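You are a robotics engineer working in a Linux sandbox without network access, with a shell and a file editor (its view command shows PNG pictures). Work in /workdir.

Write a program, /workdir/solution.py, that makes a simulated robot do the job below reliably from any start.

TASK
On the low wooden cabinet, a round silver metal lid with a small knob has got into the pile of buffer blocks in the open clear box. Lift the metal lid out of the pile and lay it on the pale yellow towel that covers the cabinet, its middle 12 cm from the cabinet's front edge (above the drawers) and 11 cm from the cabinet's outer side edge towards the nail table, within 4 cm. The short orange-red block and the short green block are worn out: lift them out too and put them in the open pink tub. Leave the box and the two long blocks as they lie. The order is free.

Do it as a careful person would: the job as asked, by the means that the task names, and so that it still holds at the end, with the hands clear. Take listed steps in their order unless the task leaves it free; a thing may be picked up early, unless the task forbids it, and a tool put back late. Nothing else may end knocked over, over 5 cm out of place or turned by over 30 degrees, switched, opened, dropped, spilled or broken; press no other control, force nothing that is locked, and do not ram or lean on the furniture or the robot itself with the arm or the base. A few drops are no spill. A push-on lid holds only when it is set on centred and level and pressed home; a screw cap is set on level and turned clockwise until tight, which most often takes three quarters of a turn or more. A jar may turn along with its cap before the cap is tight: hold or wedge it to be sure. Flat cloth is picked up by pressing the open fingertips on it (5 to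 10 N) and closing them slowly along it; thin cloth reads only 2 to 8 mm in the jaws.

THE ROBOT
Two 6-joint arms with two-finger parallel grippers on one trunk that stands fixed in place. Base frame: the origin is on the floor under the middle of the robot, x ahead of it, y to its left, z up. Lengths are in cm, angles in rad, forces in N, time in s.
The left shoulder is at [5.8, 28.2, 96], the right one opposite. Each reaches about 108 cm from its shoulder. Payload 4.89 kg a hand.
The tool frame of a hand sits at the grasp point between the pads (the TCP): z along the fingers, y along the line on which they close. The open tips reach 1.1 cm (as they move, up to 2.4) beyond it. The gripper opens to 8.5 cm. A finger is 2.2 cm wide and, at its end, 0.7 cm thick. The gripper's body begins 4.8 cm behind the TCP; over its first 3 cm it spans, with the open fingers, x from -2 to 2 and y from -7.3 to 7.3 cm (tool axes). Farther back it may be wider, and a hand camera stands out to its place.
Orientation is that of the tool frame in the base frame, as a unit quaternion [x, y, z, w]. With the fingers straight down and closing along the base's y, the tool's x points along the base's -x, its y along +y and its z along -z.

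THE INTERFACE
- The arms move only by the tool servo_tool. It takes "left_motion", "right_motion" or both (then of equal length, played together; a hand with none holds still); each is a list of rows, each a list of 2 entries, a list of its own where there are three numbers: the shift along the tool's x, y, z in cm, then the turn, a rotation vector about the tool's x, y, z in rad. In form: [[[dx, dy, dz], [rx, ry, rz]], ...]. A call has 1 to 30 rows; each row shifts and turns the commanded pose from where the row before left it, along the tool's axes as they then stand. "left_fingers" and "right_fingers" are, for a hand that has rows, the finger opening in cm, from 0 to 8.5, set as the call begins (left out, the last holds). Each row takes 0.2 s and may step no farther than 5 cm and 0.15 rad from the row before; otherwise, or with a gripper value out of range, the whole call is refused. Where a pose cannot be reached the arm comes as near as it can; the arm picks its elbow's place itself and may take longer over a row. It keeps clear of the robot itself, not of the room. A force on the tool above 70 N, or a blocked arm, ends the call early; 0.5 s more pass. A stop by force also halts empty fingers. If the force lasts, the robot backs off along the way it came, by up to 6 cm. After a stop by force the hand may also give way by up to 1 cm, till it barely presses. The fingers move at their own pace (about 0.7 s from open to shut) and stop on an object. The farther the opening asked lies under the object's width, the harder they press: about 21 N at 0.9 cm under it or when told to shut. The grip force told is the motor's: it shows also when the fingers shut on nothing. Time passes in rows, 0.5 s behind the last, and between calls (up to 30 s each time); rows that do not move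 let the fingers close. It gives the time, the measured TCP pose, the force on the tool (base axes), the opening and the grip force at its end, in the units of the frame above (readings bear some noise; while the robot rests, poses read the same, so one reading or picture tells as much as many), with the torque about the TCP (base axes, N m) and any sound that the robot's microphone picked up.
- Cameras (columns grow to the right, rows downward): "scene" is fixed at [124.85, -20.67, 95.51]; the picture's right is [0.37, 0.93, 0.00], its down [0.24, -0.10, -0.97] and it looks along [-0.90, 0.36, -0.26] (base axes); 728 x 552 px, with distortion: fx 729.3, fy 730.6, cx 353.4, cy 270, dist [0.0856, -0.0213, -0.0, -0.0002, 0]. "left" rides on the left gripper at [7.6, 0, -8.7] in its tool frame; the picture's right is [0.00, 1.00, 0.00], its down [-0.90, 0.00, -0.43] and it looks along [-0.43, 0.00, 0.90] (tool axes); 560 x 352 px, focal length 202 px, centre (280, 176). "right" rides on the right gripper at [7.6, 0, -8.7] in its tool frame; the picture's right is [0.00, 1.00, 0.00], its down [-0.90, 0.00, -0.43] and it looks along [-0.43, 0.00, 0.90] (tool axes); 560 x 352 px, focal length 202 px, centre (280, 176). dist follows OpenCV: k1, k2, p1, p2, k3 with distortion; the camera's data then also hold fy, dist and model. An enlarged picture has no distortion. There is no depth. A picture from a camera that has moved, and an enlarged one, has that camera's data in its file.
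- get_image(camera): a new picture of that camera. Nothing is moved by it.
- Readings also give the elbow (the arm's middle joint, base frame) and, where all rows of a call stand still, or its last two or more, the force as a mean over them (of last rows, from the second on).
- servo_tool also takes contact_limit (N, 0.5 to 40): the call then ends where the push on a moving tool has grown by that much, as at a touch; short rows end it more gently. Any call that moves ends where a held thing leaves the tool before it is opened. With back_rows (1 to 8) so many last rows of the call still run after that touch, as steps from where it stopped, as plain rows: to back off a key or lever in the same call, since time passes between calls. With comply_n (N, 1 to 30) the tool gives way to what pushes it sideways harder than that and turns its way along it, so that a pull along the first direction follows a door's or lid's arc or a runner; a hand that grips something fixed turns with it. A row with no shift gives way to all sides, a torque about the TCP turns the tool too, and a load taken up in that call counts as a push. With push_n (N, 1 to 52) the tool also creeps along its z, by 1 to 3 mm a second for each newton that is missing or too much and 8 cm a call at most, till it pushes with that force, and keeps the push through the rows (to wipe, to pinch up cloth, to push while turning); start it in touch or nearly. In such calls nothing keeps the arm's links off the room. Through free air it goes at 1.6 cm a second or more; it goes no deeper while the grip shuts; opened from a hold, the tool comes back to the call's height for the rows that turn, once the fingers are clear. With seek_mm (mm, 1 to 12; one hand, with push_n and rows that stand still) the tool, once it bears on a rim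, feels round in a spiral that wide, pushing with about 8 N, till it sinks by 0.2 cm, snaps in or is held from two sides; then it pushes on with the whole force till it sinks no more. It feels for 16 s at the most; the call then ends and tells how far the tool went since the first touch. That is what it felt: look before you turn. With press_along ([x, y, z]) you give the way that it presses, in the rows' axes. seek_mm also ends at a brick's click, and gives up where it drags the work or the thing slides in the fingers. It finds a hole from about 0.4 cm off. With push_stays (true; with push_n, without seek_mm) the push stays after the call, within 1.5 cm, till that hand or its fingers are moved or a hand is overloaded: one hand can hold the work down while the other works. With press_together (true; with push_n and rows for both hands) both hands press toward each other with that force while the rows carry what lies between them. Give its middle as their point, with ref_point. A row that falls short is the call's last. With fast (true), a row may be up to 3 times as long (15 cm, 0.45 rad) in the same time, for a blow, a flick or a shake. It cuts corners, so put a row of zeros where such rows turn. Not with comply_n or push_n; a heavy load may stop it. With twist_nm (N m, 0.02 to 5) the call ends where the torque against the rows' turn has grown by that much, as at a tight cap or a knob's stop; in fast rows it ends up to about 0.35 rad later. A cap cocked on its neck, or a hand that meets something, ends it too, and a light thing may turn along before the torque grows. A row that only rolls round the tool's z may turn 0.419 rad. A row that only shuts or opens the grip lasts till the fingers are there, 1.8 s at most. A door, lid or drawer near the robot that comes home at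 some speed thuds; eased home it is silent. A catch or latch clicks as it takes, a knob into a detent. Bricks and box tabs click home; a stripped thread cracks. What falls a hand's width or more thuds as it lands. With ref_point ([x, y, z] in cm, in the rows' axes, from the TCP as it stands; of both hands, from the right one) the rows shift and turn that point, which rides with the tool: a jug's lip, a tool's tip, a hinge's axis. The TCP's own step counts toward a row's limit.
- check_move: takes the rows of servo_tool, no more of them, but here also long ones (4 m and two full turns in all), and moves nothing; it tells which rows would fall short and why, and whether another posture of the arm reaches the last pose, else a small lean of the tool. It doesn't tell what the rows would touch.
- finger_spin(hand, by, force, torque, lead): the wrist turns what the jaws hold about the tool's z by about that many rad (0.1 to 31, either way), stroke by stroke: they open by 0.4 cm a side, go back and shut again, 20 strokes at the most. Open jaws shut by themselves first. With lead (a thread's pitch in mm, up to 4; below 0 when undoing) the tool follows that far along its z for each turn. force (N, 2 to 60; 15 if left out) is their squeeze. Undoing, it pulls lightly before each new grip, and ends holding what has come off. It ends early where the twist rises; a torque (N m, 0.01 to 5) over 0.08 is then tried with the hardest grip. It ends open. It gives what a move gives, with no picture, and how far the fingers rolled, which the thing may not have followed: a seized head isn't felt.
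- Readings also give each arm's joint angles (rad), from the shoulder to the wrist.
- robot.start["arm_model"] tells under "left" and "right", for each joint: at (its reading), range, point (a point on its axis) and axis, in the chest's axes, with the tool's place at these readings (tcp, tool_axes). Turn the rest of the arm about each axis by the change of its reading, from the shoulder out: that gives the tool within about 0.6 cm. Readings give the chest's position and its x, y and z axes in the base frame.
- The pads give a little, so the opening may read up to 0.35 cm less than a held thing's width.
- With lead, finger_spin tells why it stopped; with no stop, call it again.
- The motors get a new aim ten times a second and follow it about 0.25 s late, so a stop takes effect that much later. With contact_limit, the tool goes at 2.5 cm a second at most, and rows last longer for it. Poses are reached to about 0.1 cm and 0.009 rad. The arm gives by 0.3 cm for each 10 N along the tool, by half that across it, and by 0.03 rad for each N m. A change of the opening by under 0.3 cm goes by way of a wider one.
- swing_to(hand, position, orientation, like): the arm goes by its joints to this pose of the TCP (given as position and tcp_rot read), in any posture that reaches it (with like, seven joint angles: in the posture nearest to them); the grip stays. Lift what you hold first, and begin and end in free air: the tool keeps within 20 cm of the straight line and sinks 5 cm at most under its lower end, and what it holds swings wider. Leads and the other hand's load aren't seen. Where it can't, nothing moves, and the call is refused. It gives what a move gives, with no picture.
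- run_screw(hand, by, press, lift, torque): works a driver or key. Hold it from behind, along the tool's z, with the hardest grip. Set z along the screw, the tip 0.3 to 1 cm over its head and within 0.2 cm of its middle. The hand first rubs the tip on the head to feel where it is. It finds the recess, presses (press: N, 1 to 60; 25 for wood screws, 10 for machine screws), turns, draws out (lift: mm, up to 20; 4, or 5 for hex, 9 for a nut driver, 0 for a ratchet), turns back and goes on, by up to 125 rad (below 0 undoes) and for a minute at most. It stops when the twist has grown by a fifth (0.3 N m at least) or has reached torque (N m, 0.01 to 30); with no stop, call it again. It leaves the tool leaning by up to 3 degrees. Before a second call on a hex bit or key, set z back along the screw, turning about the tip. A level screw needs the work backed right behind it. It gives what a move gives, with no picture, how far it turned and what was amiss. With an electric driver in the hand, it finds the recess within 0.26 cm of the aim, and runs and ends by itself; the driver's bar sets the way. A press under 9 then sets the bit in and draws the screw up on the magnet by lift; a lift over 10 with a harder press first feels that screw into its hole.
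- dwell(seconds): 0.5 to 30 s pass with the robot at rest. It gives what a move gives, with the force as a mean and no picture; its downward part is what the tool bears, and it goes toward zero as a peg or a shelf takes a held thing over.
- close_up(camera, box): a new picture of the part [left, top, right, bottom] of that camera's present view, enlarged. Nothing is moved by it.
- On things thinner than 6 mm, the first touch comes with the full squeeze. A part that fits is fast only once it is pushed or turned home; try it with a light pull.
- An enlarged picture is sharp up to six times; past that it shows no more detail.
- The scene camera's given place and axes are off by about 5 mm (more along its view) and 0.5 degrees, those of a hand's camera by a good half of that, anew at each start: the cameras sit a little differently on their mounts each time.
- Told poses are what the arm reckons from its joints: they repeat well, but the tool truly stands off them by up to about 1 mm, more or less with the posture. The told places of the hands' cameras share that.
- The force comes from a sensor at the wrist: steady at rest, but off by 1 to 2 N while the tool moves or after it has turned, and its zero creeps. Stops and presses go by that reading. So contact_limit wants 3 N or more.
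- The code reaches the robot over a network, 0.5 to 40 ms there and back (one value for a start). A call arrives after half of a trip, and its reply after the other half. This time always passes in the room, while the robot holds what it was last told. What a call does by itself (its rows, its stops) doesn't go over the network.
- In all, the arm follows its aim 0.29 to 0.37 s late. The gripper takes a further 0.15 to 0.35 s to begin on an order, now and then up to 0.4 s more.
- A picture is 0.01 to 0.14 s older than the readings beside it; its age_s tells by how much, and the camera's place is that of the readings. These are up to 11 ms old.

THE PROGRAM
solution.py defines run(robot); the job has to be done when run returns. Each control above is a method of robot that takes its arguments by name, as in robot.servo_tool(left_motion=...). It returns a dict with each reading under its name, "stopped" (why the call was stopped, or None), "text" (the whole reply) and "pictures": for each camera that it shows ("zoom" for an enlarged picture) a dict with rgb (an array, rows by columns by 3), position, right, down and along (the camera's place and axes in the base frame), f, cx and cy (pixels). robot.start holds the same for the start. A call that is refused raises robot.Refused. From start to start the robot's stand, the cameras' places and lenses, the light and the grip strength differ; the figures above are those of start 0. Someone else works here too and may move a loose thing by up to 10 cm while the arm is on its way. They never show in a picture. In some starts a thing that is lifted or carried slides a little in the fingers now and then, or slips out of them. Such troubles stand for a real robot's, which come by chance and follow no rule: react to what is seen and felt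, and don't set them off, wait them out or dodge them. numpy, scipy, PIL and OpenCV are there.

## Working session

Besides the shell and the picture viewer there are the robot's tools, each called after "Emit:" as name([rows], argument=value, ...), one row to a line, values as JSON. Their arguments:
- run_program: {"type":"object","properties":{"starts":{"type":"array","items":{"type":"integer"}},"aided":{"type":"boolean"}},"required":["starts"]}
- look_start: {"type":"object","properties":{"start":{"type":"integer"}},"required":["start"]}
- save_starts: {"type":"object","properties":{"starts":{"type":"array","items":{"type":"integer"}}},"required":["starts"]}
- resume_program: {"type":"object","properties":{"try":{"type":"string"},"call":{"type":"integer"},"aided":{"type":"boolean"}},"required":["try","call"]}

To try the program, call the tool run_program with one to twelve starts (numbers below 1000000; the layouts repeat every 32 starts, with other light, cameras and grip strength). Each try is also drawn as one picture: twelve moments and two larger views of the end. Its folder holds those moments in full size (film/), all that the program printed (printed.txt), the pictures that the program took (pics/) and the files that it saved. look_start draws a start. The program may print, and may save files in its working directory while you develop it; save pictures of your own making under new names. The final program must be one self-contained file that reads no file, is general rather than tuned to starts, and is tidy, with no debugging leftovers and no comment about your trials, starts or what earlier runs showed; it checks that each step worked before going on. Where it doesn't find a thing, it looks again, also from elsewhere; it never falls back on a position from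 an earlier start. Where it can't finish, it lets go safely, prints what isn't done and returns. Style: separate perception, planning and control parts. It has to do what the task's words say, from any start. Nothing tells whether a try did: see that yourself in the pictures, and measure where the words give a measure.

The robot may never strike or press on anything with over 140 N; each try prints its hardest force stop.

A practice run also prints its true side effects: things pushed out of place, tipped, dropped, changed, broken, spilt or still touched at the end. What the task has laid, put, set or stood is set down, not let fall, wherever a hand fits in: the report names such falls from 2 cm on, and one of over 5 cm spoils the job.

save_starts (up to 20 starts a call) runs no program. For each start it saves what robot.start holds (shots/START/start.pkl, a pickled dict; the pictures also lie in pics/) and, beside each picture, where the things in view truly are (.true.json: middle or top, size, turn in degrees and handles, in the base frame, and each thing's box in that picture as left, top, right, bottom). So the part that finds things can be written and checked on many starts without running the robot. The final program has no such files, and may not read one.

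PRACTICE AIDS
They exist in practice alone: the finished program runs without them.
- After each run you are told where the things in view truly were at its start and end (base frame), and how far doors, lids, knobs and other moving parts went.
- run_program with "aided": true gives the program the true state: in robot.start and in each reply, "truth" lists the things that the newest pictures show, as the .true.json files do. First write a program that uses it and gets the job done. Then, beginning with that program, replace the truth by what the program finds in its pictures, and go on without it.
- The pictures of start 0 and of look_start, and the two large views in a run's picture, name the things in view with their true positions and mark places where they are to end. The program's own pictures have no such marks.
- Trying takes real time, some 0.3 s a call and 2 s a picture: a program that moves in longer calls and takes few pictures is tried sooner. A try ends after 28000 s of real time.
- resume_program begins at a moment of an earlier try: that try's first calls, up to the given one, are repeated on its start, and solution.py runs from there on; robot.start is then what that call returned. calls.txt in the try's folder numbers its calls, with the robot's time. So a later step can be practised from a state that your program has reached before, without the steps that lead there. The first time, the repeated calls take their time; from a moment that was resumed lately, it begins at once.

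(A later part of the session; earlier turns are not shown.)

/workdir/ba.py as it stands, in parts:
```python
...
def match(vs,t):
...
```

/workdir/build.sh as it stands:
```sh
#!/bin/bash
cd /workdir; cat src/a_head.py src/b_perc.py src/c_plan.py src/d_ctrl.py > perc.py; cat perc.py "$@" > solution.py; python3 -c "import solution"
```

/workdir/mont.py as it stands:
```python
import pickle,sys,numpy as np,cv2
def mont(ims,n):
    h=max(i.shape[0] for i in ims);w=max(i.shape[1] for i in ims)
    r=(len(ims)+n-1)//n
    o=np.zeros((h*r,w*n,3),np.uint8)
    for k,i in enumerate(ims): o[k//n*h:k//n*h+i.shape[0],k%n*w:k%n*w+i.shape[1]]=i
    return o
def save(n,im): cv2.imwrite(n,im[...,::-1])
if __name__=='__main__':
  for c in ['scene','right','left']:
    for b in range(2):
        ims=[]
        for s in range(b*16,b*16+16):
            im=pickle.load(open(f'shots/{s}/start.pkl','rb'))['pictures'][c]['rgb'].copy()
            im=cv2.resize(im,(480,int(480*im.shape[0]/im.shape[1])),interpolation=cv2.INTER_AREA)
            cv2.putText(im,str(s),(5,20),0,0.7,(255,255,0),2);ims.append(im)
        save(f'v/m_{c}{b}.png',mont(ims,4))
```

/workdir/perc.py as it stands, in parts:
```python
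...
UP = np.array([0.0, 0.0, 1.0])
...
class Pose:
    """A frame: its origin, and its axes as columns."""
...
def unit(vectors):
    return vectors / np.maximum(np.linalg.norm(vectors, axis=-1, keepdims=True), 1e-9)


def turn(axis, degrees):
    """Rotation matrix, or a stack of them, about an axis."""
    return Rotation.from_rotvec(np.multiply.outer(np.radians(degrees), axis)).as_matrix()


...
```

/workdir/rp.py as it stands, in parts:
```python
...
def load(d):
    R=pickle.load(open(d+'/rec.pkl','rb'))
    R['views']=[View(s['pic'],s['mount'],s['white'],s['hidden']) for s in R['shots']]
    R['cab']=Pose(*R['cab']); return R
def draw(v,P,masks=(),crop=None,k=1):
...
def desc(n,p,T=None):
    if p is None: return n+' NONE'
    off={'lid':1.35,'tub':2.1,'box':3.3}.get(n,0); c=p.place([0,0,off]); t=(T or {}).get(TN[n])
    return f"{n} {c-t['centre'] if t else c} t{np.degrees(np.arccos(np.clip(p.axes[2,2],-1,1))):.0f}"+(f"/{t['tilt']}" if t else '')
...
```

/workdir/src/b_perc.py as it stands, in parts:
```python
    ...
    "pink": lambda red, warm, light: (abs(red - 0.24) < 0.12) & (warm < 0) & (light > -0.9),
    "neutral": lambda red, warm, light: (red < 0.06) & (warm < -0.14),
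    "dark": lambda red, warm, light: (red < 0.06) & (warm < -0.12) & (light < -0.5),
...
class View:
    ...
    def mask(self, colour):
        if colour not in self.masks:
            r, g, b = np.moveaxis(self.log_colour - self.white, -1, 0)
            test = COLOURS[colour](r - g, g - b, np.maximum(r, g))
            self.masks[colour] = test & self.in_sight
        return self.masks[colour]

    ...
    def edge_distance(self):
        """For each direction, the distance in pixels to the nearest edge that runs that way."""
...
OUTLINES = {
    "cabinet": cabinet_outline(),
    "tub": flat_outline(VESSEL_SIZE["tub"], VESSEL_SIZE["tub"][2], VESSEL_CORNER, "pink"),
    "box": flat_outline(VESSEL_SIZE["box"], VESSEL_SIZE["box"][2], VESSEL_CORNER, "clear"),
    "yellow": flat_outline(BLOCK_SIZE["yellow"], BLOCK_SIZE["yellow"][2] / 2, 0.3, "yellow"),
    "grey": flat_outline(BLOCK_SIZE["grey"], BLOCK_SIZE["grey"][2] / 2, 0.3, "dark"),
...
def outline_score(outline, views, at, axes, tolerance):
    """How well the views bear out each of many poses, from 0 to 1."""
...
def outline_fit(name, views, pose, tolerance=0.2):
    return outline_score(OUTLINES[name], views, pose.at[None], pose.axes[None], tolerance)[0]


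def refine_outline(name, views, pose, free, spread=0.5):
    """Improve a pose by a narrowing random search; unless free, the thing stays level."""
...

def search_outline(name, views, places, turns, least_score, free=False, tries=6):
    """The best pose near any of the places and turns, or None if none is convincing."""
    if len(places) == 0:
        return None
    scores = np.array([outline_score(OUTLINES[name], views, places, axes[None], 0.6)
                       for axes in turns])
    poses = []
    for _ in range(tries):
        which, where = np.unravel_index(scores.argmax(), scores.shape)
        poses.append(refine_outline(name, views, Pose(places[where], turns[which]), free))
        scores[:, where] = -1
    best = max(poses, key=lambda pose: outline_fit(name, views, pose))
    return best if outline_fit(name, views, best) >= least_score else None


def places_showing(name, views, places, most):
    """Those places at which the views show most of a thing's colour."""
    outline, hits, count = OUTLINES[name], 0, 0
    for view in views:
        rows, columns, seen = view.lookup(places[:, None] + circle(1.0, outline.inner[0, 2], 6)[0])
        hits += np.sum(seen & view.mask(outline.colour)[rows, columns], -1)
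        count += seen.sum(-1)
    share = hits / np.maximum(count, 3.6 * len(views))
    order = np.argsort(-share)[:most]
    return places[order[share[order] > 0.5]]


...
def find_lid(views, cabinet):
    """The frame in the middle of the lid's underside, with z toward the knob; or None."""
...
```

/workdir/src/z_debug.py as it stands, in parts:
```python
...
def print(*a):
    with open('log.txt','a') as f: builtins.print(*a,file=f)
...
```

```bash
cd /workdir && cat > lg2.py <<'EOF'
import sys,re
for d in sys.argv[1:]:
    print('==',d); last=None
    for l in open(d+'/log.txt'):
        l=l.rstrip()
        if l.startswith('  #'):
            n=l.split()[0]; continue
        if l.startswith(('TUB True','cpu','HELD False')) or re.match('CONFIRM [lgo]',l) or 'slipped' in l: continue
        if l.startswith('SURVEY'):
            m=re.search(r'missing (\[.*?\])',l).group(1); parts=[]
            for p in re.findall(r'(\w+) \[([^\]]*)\] t(\d+)(?: err \[([^\]]*)\] t(\d+))?',l):
                v=[round(float(x)) for x in p[1].split()]; e=max([abs(float(x)) for x in p[3].split()] or [0])
                if p[0]!='tub' or e>0.5: parts.append(f"{p[0][:3]} {v[0]},{v[1]},{v[2]} t{p[2]}"+(f" ERR{e:.1f} t{p[4]}" if e>0.5 or (p[4] and min(abs(int(p[2])-int(p[4])),abs(180-int(p[2])-int(p[4])) if p[0]!='lid' else 99)>8) else ''))
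            l='S '+(m if m!='[]' else '')+' | '.join(parts)
        if l.startswith('PLAN'):
            x=re.findall(r'-?\d+\.?\d*',l); l=f"P{x[0]} "+(' '.join(str(round(float(a))) for a in x[1:7])+f" o{float(x[8]):.1f}" if len(x)>1 else 'None')
        if l.startswith('S') and l==last: l='S same'
        elif l.startswith('S'): last=l
        print(('\n'+n+' ' if l.startswith('S') else '')+l[:150],end='; ')
    print()
EOF
python3 lg2.py runs/010_start{0,2,5,59}
```

```text
== runs/010_start0

#23 S lid 70,13,66 t36 | gre 60,13,64 t0 | ora 60,9,63 t0; P15 70 12 68 -58 36 1 o3.7; P6 65 -17 64 0 0 0 o3.4; INJECT drop lid 5 of 17; 
#42 S lid 70,1,61 t176 | gre 60,13,63 t0 | ora 60,9,63 t0; P31 71 1 63 -45 30 33 o8.5; INJECT drop lid 5 of 10; 
#59 S lid 70,1,61 t178 | gre 60,13,63 t0 | ora 60,9,63 t0; P17 60 13 66 -86 0 0 o3.7; P6 62 -5 66 -89 0 0 o3.3; INJECT drop green 4 of 14; 
#77 S lid 70,1,61 t178 | gre 63,-3,61 t90 | ora 60,9,63 t0; P57 60 9 66 -89 0 0 o4.1; INJECT drop orange 6 of 9; 
#94 S lid 70,1,61 t177 | gre 63,-3,61 t90 | ora 59,7,63 t0; P169 59 6 65 5 15 1 o4.1; P42 60 -6 65 -91 0 0 o4.2; the orange-red block met something on its way down; P42 60 -6 65 -91 0 0 o4.2; TUB False; P42 59 -5 65 -90 0 0 o4.2; the orange-red block met something on its way down; P42 59 -5 65 -90 0 0 o4.2; TUB False; P39 58 -3 65 -90 0 0 o4.2; the orange-red block met something on its way down; P39 58 -3 65 -90 0 0 o4.2; TUB False; P7 61 -8 65 -90 0 0 o4.2; P6 61 -12 65 0 0 0 o4.2; P6 67 -12 65 0 0 0 o4.2; the orange-red block has slid in the fingers; HELD True orange [ 66.74 -11.7   67.65] t10 err [ 0.04 -0.1   0.05] t16; 
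#158 S lid 70,1,61 t177 | gre 61,0,61 t90 | ora 68,-11,66 t12; P40 70 1 63 -14 -1 0 o8.5; P0 None; P0 None; P0 None; P0 None; 
#175 S lid 70,1,61 t179 | gre 60,0,61 t90 | ora 67,-11,63 t0; P21 70 1 63 -105 0 0 o8.5; P0 None; P0 None; P0 None; P0 None; 
#191 S lid 70,1,61 t178 | gre 60,0,61 t90 | ora 66,-13,63 t0; P196 66 -13 64 -13 15 -3 o4.1; P43 56 0 64 -4 0 0 o4.0; the orange-red block met something on its way down; P43 56 0 64 -4 0 0 o4.0; TUB False; P43 56 -4 64 -4 0 0 o4.0; the orange-red block met something on its way down; P43 56 -4 64 -4 0 0 o4.0; TUB False; P42 56 -5 64 -2 0 0 o4.0; the orange-red block met something on its way down; P42 56 -5 64 -2 0 0 o4.0; TUB False; P11 61 0 64 -90 0 0 o4.0; the orange-red block met something on its way down; P10 61 0 64 -90 0 0 o4.0; the orange-red block met something on its way down; P10 61 0 64 -90 0 0 o4.0; the orange-red block met something on its way down; 
#269 S ['tub', 'green']lid 69,1,61 t162 | ora 59,0,63 t13; P19 69 1 63 -45 9 -9 o8.5; the fingers met something on their way to the metal lid; 
#295 S ['tub', 'green']lid 69,1,61 t160 | ora 59,0,63 t12; P23 69 1 63 -46 10 -10 o8.5; the fingers met something on their way to the metal lid; 
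#321 S ['tub', 'green']lid 69,1,61 t161 | ora 59,0,63 t12; not done: the metal lid was not seen at its place on the towel; not done: the green block was not seen in the pink tub; not done: the orange-red block was not seen in the pink tub; 
== runs/010_start2

#23 S lid 70,19,66 t36 | gre 60,18,64 t0 | ora 60,14,63 t0; P13 70 17 68 -59 36 1 o3.7; P6 65 -12 64 0 0 0 o3.4; INJECT drop lid 4 of 17; 
#50 S gre 60,18,64 t0 | ora 60,14,63 t0 | lid 66,16,60 t112 ERR4.4 t66; P0 None; no free grip on the metal lid; 
#56 S lid 68,19,61 t54 ERR6.0 t66 | gre 60,18,64 t0 | ora 60,14,63 t0; P13 60 18 66 -85 0 0 o3.7; P6 62 0 66 -89 0 0 o3.3; INJECT drop green 10 of 14; 
#82 S gre 59,-2,63 t136 | ora 60,14,63 t0 | lid 67,16,60 t112 ERR4.3 t66; P74 60 14 66 -90 0 0 o4.1; INJECT drop orange 3 of 9; 
#99 S lid 66,19,62 t54 ERR5.7 t66 | gre 59,-2,63 t44 | ora 59,14,63 t32; P127 59 15 65 1 -13 0 o4.1; P236 62 3 64 -90 30 0 o3.7; TUB False; P205 62 3 64 1 0 30 o3.7; TUB False; P206 64 1 64 -1 1 30 o3.7; TUB False; P179 62 0 64 -90 30 0 o3.7; 
#131 S lid 66,19,62 t55 ERR5.8 t66 | gre 60,-3,61 t90 | ora 62,1,63 t0; P0 None; no free grip on the metal lid; 
#137 S lid 66,19,61 t54 ERR6.0 t66 | gre 60,-3,61 t90 | ora 62,1,63 t0; P0 None; no free grip on the metal lid; 
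#151 S gre 60,-3,61 t90 | ora 62,1,63 t0 | lid 69,17,60 t116 ERR3.7 t66; P0 None; no free grip on the metal lid; 
#165 S gre 60,-3,61 t90 | ora 62,1,63 t0 | lid 66,16,60 t112 ERR4.3 t66; P0 None; no free grip on the metal lid; 
#171 S lid 66,19,62 t54 ERR5.7 t66 | gre 60,-3,61 t90 | ora 62,1,63 t0; not done: the metal lid was not seen at its place on the towel; 
== runs/010_start5

#23 S lid 75,14,66 t37 | gre 65,13,64 t0 | ora 65,9,63 t0; P14 75 12 68 -57 37 2 o3.7; P6 70 -17 64 0 0 0 o3.4; INJECT drop lid 3 of 17; 
#42 S lid 75,9,65 t52 ERR0.6 t35 | gre 65,13,64 t0 | ora 65,9,63 t0;   check right hand would fall short: row 2, 3 (row 2: joint 3 at its end (1 is at the shoulder); short by 4.8 cm and 0.227 rad; no clear posture reach;   check right hand would fall short: row 5, 6, 7 (row 5: joint 3 at its end (1 is at the shoulder); short by 2.2 cm and 0.332 rad; no clear posture re;   check right hand would fall short: row 2, 3 (row 2: joint 3 at its end (1 is at the shoulder); short by 6.0 cm and 0.244 rad; no clear posture reach;   check right hand would fall short: row 5, 6, 7 (row 5: joint 3 at its end (1 is at the shoulder); short by 3.0 cm and 0.489 rad; no clear posture re;   check right hand would fall short: row 2, 3 (row 2: joint 3 at its end (1 is at the shoulder); short by 7.3 cm and 0.262 rad; no clear posture reach;   check right hand would fall short: row 5, 6, 7, 8 (row 5: joint 3 at its end (1 is at the shoulder); short by 2.3 cm and 0.401 rad; no clear posture;   check right hand would fall short: row 2, 3 (row 2: joint 3 at its end (1 is at the shoulder); short by 7.3 cm and 0.262 rad; no clear posture reach;   check right hand would fall short: row 5, 6, 7, 8 (row 5: joint 3 at its end (1 is at the shoulder); short by 2.3 cm and 0.401 rad; no clear posture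;   check right hand would fall short: row 2, 3 (row 2: joint 3 at its end (1 is at the shoulder); short by 6.0 cm and 0.244 rad; no clear posture reach;   check right hand would fall short: row 5, 6, 7 (row 5: joint 3 at its end (1 is at the shoulder); short by 3.0 cm and 0.489 rad; no clear posture re; P22 75 10 67 -102 -22 -8 o3.7; P6 71 -17 64 0 0 30 o3.4; INJECT drop lid 18 of 21; 
#70 S lid 75,-15,61 t2 | gre 65,13,64 t0 | ora 65,9,63 t0; P10 65 13 66 -87 0 0 o3.7; P6 66 -5 66 -90 0 0 o3.3; INJECT drop green 3 of 14; 
#88 S lid 74,-15,61 t1 | gre 67,7,62 t90 | ora 65,10,63 t0; P18 67 7 64 -91 0 0 o7.3; P64 66 -3 64 1 0 0 o6.9; 
#111 S lid 75,-15,61 t2 | gre 66,-3,61 t90 | ora 66,10,63 t0; P60 66 10 66 -79 0 0 o4.1; INJECT drop orange 2 of 9; 
#128 S same; P55 66 10 66 -80 0 0 o4.1; P0 None; P9 74 0 66 0 0 0 o3.7; 
#150 S lid 75,-15,61 t3 | gre 66,-3,61 t90 | ora 74,0,62 t0; P6 75 -15 63 -45 0 3 o3.7; P6 70 -17 64 0 0 0 o3.3; 
#173 S lid 70,-17,61 t0 | gre 66,-3,61 t90 | ora 74,0,62 t0; P23 74 0 66 -1 0 0 o4.1; P0 None; P9 74 0 66 0 0 0 o3.7; 
#195 S lid 70,-17,61 t1 | gre 66,-3,61 t90 | ora 74,0,62 t0; P49 74 0 65 -2 0 0 o4.1; P0 None; P9 74 0 66 0 0 0 o3.7; 
#217 S lid 70,-17,61 t1 | gre 66,-3,61 t90 | ora 74,1,62 t0; P37 74 1 65 -1 0 0 o4.1; P0 None; P9 74 0 66 0 0 0 o3.7; 
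#239 S lid 70,-17,61 t1 | gre 66,-3,61 t90 | ora 74,0,62 t0; P38 74 0 65 -2 0 0 o4.1; P0 None; P9 74 0 66 0 0 0 o3.7; 
#261 S same; not done: the orange-red block was not seen in the pink tub; 
== runs/010_start59

#23 S lid 70,8,66 t36 | gre 60,8,64 t0 | ora 60,4,63 t0; P13 70 7 68 -73 35 1 o3.7; P6 65 -22 64 0 0 0 o3.3; INJECT drop lid 4 of 17; 
#42 S lid 68,9,62 t53 ERR6.0 t71 | gre 60,8,64 t0 | ora 60,4,63 t0; P0 None; no free grip on the metal lid; 
#48 S lid 68,9,62 t54 ERR6.0 t71 | gre 60,8,63 t0 | ora 60,4,63 t0; P15 60 8 66 -88 0 0 o3.7; INJECT drop green 5 of 9; 
#65 S lid 53,0,65 t125 ERR16.4 t71 | gre 59,7,64 t30 | ora 60,4,63 t0; P61 58 6 68 23 -7 19 o3.7; P72 61 -6 65 -90 -30 0 o3.3; 
#88 S lid 70,2,64 t68 | gre 61,-9,61 t90 | ora 60,4,63 t0; P111 60 4 66 -86 0 0 o4.1; P29 63 -5 66 45 0 0 o3.7; INJECT drop orange 11 of 20; 
#106 S lid 70,2,64 t67 | gre 61,-9,61 t90 | ora 64,-11,62 t90; P0 None; no free grip on the metal lid; 
#112 S lid 68,8,61 t98 ERR5.1 t71 | gre 61,-9,61 t90 | ora 64,-11,62 t90; P0 None; no free grip on the metal lid; 
#118 S lid 68,8,61 t99 ERR5.2 t71 | gre 61,-9,61 t90 | ora 64,-11,62 t90; P0 None; no free grip on the metal lid; 
#124 S lid 53,0,66 t124 ERR16.4 t71 | gre 61,-9,61 t90 | ora 64,-11,62 t90; P14 52 0 67 -19 -15 -42 o8.5; CONFIRM None; the metal lid is no longer where it was seen; 
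#134 S lid 70,2,64 t67 | gre 61,-9,61 t90 | ora 64,-11,62 t90; not done: the metal lid was not seen at its place on the towel; 
```

View /workdir/runs/010_start0/film.png

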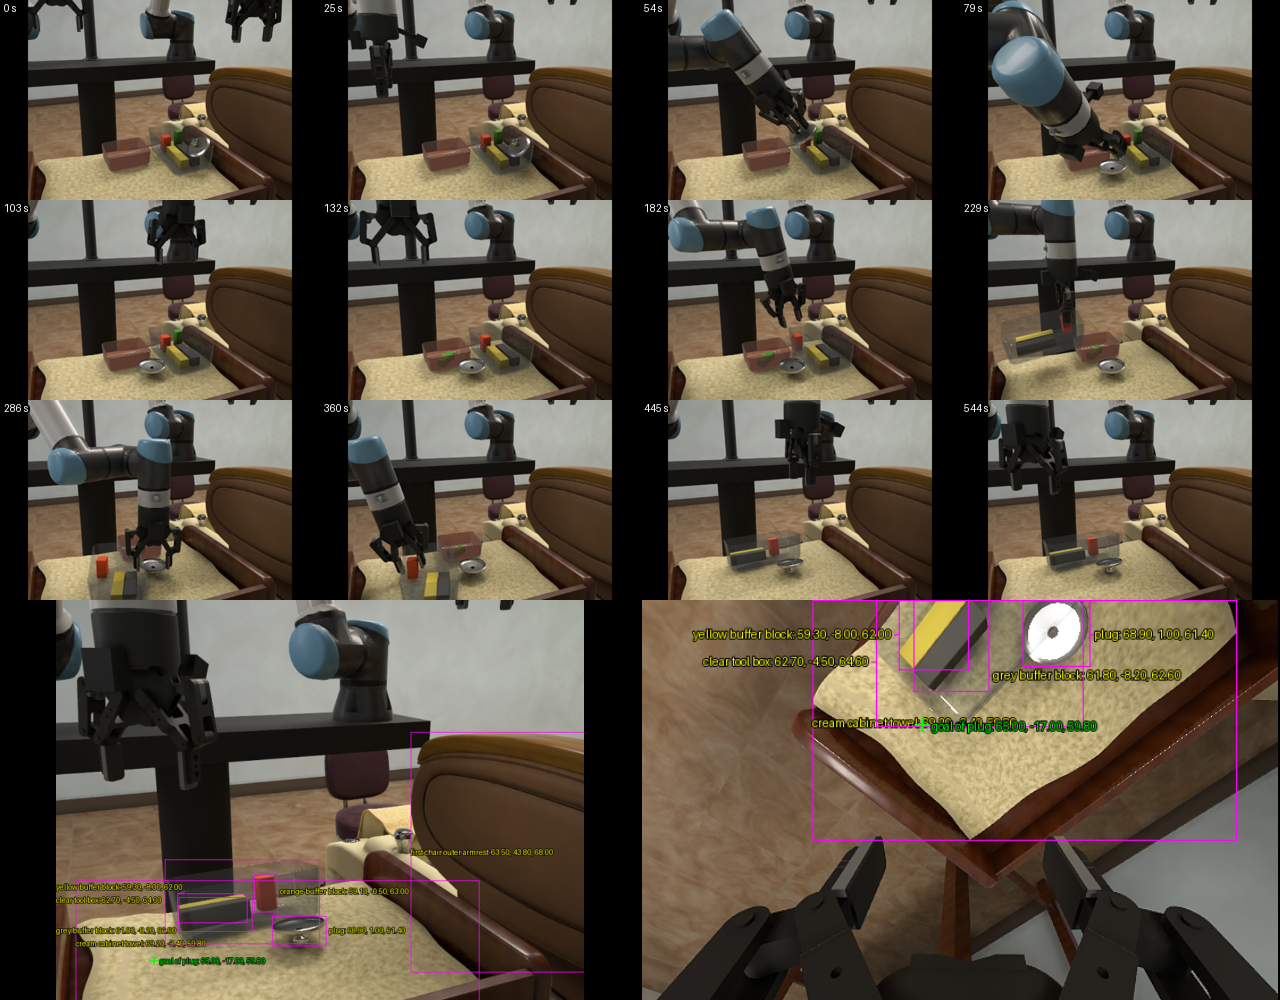

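```bash
cd /workdir && cat > t8.py <<'EOF'
from rp import *
ims=[]
for s,ks in ((2,(1,2)),(59,(1,8)),(5,(1,))):
    R=load(f'runs/010_start{s}')
    for k in ks:
      for i in R['surveys'][k][:3]:
        v=R['views'][i]; t=R['shots'][i]['truth']['plug']; ims.append(draw(v,{},['neutral'],(np.array(t['centre']),100),2))
    print(s,t,[len(x) for x in R['surveys']])
R=load('runs/010_start0')
for i in R['surveys'][1]: v=R['views'][i]; t=R['shots'][i]['truth']['plug']; ims.append(draw(v,{},['neutral'],(np.array(t['centre']),100),2))
print(t)
save('v/a.png',mont(ims,6))
EOF
python3 t8.py
```

```text
2 {'name': 'plug', 'centre': [70.4, 12.9, 64.0], 'size': [6.8, 6.8, 2.7], 'yaw': 14.0, 'tilt': 66, 'foot_top_z': [59.0, 68.9], 'handles': [[70.5, 13.7, 64.3]]} [3, 3, 4, 3, 3, 4, 3, 3, 3, 3, 4, 3, 4, 3]
59 {'name': 'plug', 'centre': [69.8, 2.7, 64.0], 'size': [6.8, 6.8, 2.7], 'yaw': 7.0, 'tilt': 71, 'foot_top_z': [59.6, 68.3], 'handles': [[69.8, 3.6, 64.2]]} [3, 3, 3, 3, 3, 3, 3, 3, 3, 3]
5 {'name': 'plug', 'centre': [75.3, 8.7, 65.9], 'size': [6.8, 6.8, 2.7], 'yaw': 10.0, 'tilt': 35, 'foot_top_z': [62.5, 69.3], 'handles': [[75.3, 9.3, 66.7]]} [3, 3, 3, 3, 3, 3, 3, 3, 3, 3, 3, 3]
{'name': 'plug', 'centre': [70.5, 1.0, 61.3], 'size': [6.8, 6.8, 2.7], 'yaw': -18.0, 'tilt': 180, 'foot_top_z': [60.0, 62.7], 'handles': [[70.5, 1.0, 60.4]]}
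```

View /workdir/v/a.png

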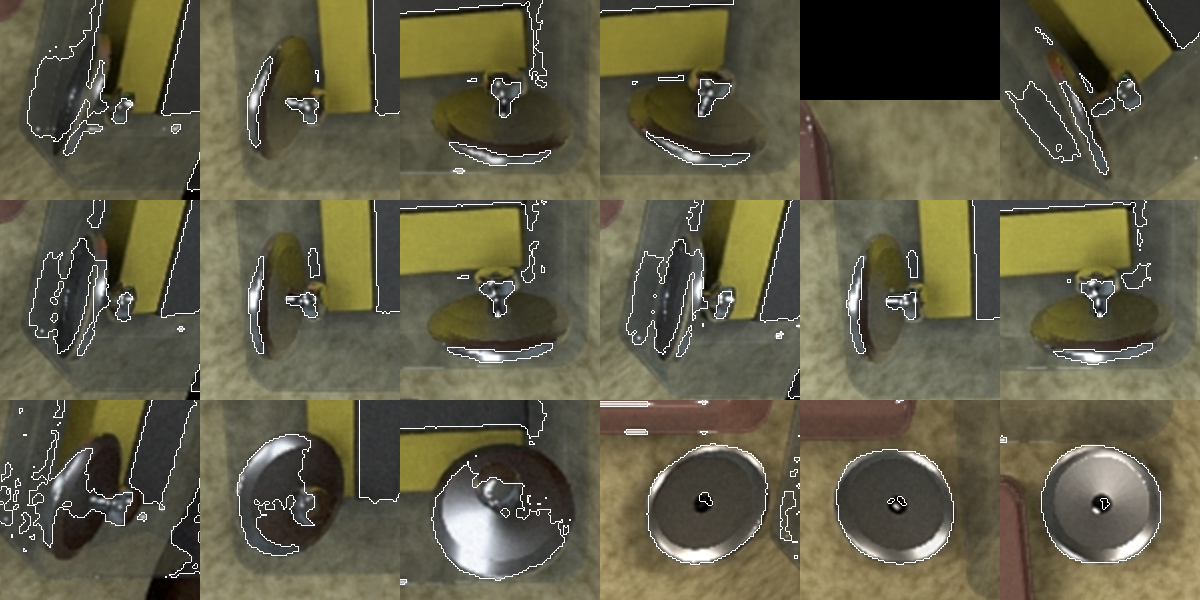

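```bash
cd /workdir && python3 - <<'EOF'
s=open('src/b_perc.py').read()
s=s.replace('''    "neutral": lambda red, warm, light: (red < 0.06) & (warm < -0.14),''','''    "metal": lambda red, warm, light: (red < 0.06) & (warm < -0.14) | (light < -0.85),''').replace('"neutral"','"metal"')
old=s[s.index('def search_outline'):s.index('def places_showing')]
new='''def search_outline(name, views, candidates, least_score, free=False, tries=6):
    """The best pose near any of the candidates, or None if none is convincing.

    The candidates are pairs of a turn and the places at which to try it.
    """
    rough = [(score, Pose(place, axes)) for axes, places in candidates if len(places)
             for place, score in zip(places, outline_score(OUTLINES[name], views, places, axes[None], 0.5))]
    rough.sort(key=lambda entry: -entry[0])
    poses = [refine_outline(name, views, pose, free) for _, pose in rough[:tries]]
    best = max(poses, key=lambda pose: outline_fit(name, views, pose), default=None)
    return best if best and outline_fit(name, views, best) >= least_score else None


'''
open('src/b_perc.py','w').write(s)
EOF
./build.sh src/z_debug.py; cat >> rp.py <<'EOF'
def true_lid(t):
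    h=np.array(t['handles'][0])-t['centre']; a=np.radians(t['tilt']); n=np.r_[unit(h[:2]+1e-6)*np.sin(a),np.cos(a)]
    return Pose(np.array(t['centre'])-1.35*n,turn(unit(np.cross(UP,np.r_[h[:2]+1e-6,0])),t['tilt']))
EOF
cat > t8.py <<'EOF'
from rp import *
ims=[]
for s,ks in ((2,(1,2,3,6,7)),(59,(1,2,3,4,8)),(5,(0,1,)),(0,(1,)),(1,(1,2)),(3,(1,))):
    R=load(f'runs/010_start{s}')
    for k in ks:
        vs=[R['views'][i] for i in R['surveys'][k]]; T=R['shots'][R['surveys'][k][-1]]['truth']; p=true_lid(T['plug'])
        q=refine_outline('lid',vs,p,True,0.3); f=find_lid(vs,R['cab'])
        print(s,k,desc('lid',q,T),*[f"{outline_fit(n,vs,q):.2f}" for n in ('lid','knob','lid and knob','held lid')],np.array([outline_fit('lid',[v],q) for v in vs]),'|',desc('lid',f,T),*[f"{outline_fit(n,vs,f):.2f}" for n in ('lid','knob') if f])
        if k==1 and s in (2,59,5,0):
            for v in vs:
                v.rgb=v.rgb.copy(); v.rgb[v.mask('metal'),2]+=60; v.rgb=v.rgb.clip(0,255); v.rgb[v.edge_distance.min(0)==0]=255; ims.append(draw(v,{'lid':q},[],(p.at,100),2))
save('v/a.png',mont(ims,6))
EOF
python3 t8.py
```

```text
2 1 lid [ 0.09 -0.01 -0.56] t66/66 0.69 0.44 0.56 0.56 [0.67 0.58 0.8 ] | lid [16.5   3.62  0.59] t118/66 0.21 0.35
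2 2 lid [ 0.24 -0.05  0.09] t62/66 0.63 0.46 0.56 0.56 [0.58 0.   0.64 0.61] | lid [  1.38 -31.01  -0.67] t126/66 0.45 0.18
2 3 lid [ 0.15 -0.13 -0.34] t65/66 0.71 0.53 0.60 0.60 [0.7  0.68 0.73] | lid [17.56  5.08 -1.06] t121/66 0.35 0.42
2 6 lid [ 0.1  -0.15 -0.33] t64/66 0.66 0.56 0.56 0.56 [0.69 0.39 0.74] | lid [ 16.55 -27.89  -5.12] t126/66 0.16 0.24
2 7 lid [ 0.1  -0.12 -0.39] t65/66 0.66 0.58 0.57 0.57 [0.7  0.51 0.75] | lid [ 16.74 -10.17  -0.2 ] t118/66 0.22 0.40
59 1 lid [ 0.01  0.01 -0.15] t74/71 0.73 0.37 0.58 0.58 [0.65 0.76 0.77] | lid [16.91 -8.89 -0.32] t119/71 0.27 0.50
59 2 lid [ 0.05 -0.01 -0.1 ] t74/71 0.74 0.39 0.59 0.59 [0.7  0.75 0.7 ] | lid [17.09  5.96  0.04] t119/71 0.46 0.55
59 3 lid [-0.02 -0.28 -0.28] t68/71 0.74 0.59 0.63 0.63 [0.73 0.72 0.76] | lid [5.46 9.65 2.54] t138/71 0.37 0.25
59 4 lid [ 0.11  0.   -0.23] t73/71 0.70 0.40 0.57 0.57 [0.65 0.7  0.76] | lid [16.84  5.37  1.21] t119/71 0.53 0.54
59 8 lid [-0.03 -0.22 -0.3 ] t69/71 0.75 0.59 0.63 0.63 [0.81 0.67 0.75] | lid [17.09  5.72  0.78] t119/71 0.52 0.53
5 0 lid [0.01 0.17 0.24] t36/37 0.87 0.63 0.75 0.75 [0.87 0.88 0.87] | lid [15.7  -7.18 -5.03] t117/37 0.26 0.17
5 1 lid [-0.09  0.19  0.04] t38/35 0.73 0.52 0.62 0.62 [0.62 0.73 0.83] | lid [ 17.25 -11.12  -2.81] t66/35 0.69 0.47
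0 1 lid [ 0.05 -0.05  0.24] t178/180 0.84 0.20 0.61 0.61 [0.83 0.85 0.84] | lid [16.63 -3.44  2.58] t118/180 0.26 0.46
1 1 lid [ 0.07 -0.19 -0.05] t4/0 0.87 0.59 0.74 0.74 [0.84 0.86 0.91] | lid [18.49 12.68  0.15] t132/0 0.42 0.56
1 2 lid [ 0.03 -0.1  -0.09] t2/0 0.89 0.68 0.76 0.76 [0.87 0.89 0.92] | lid [16.43 15.36 -2.05] t128/0 0.38 0.31
3 1 lid [ 0.08  0.15 -0.25] t6/0 0.82 0.54 0.71 0.71 [0.82 0.82 0.84] | lid [ 13.64 -29.58  -1.25] t126/0 0.31 0.22
```

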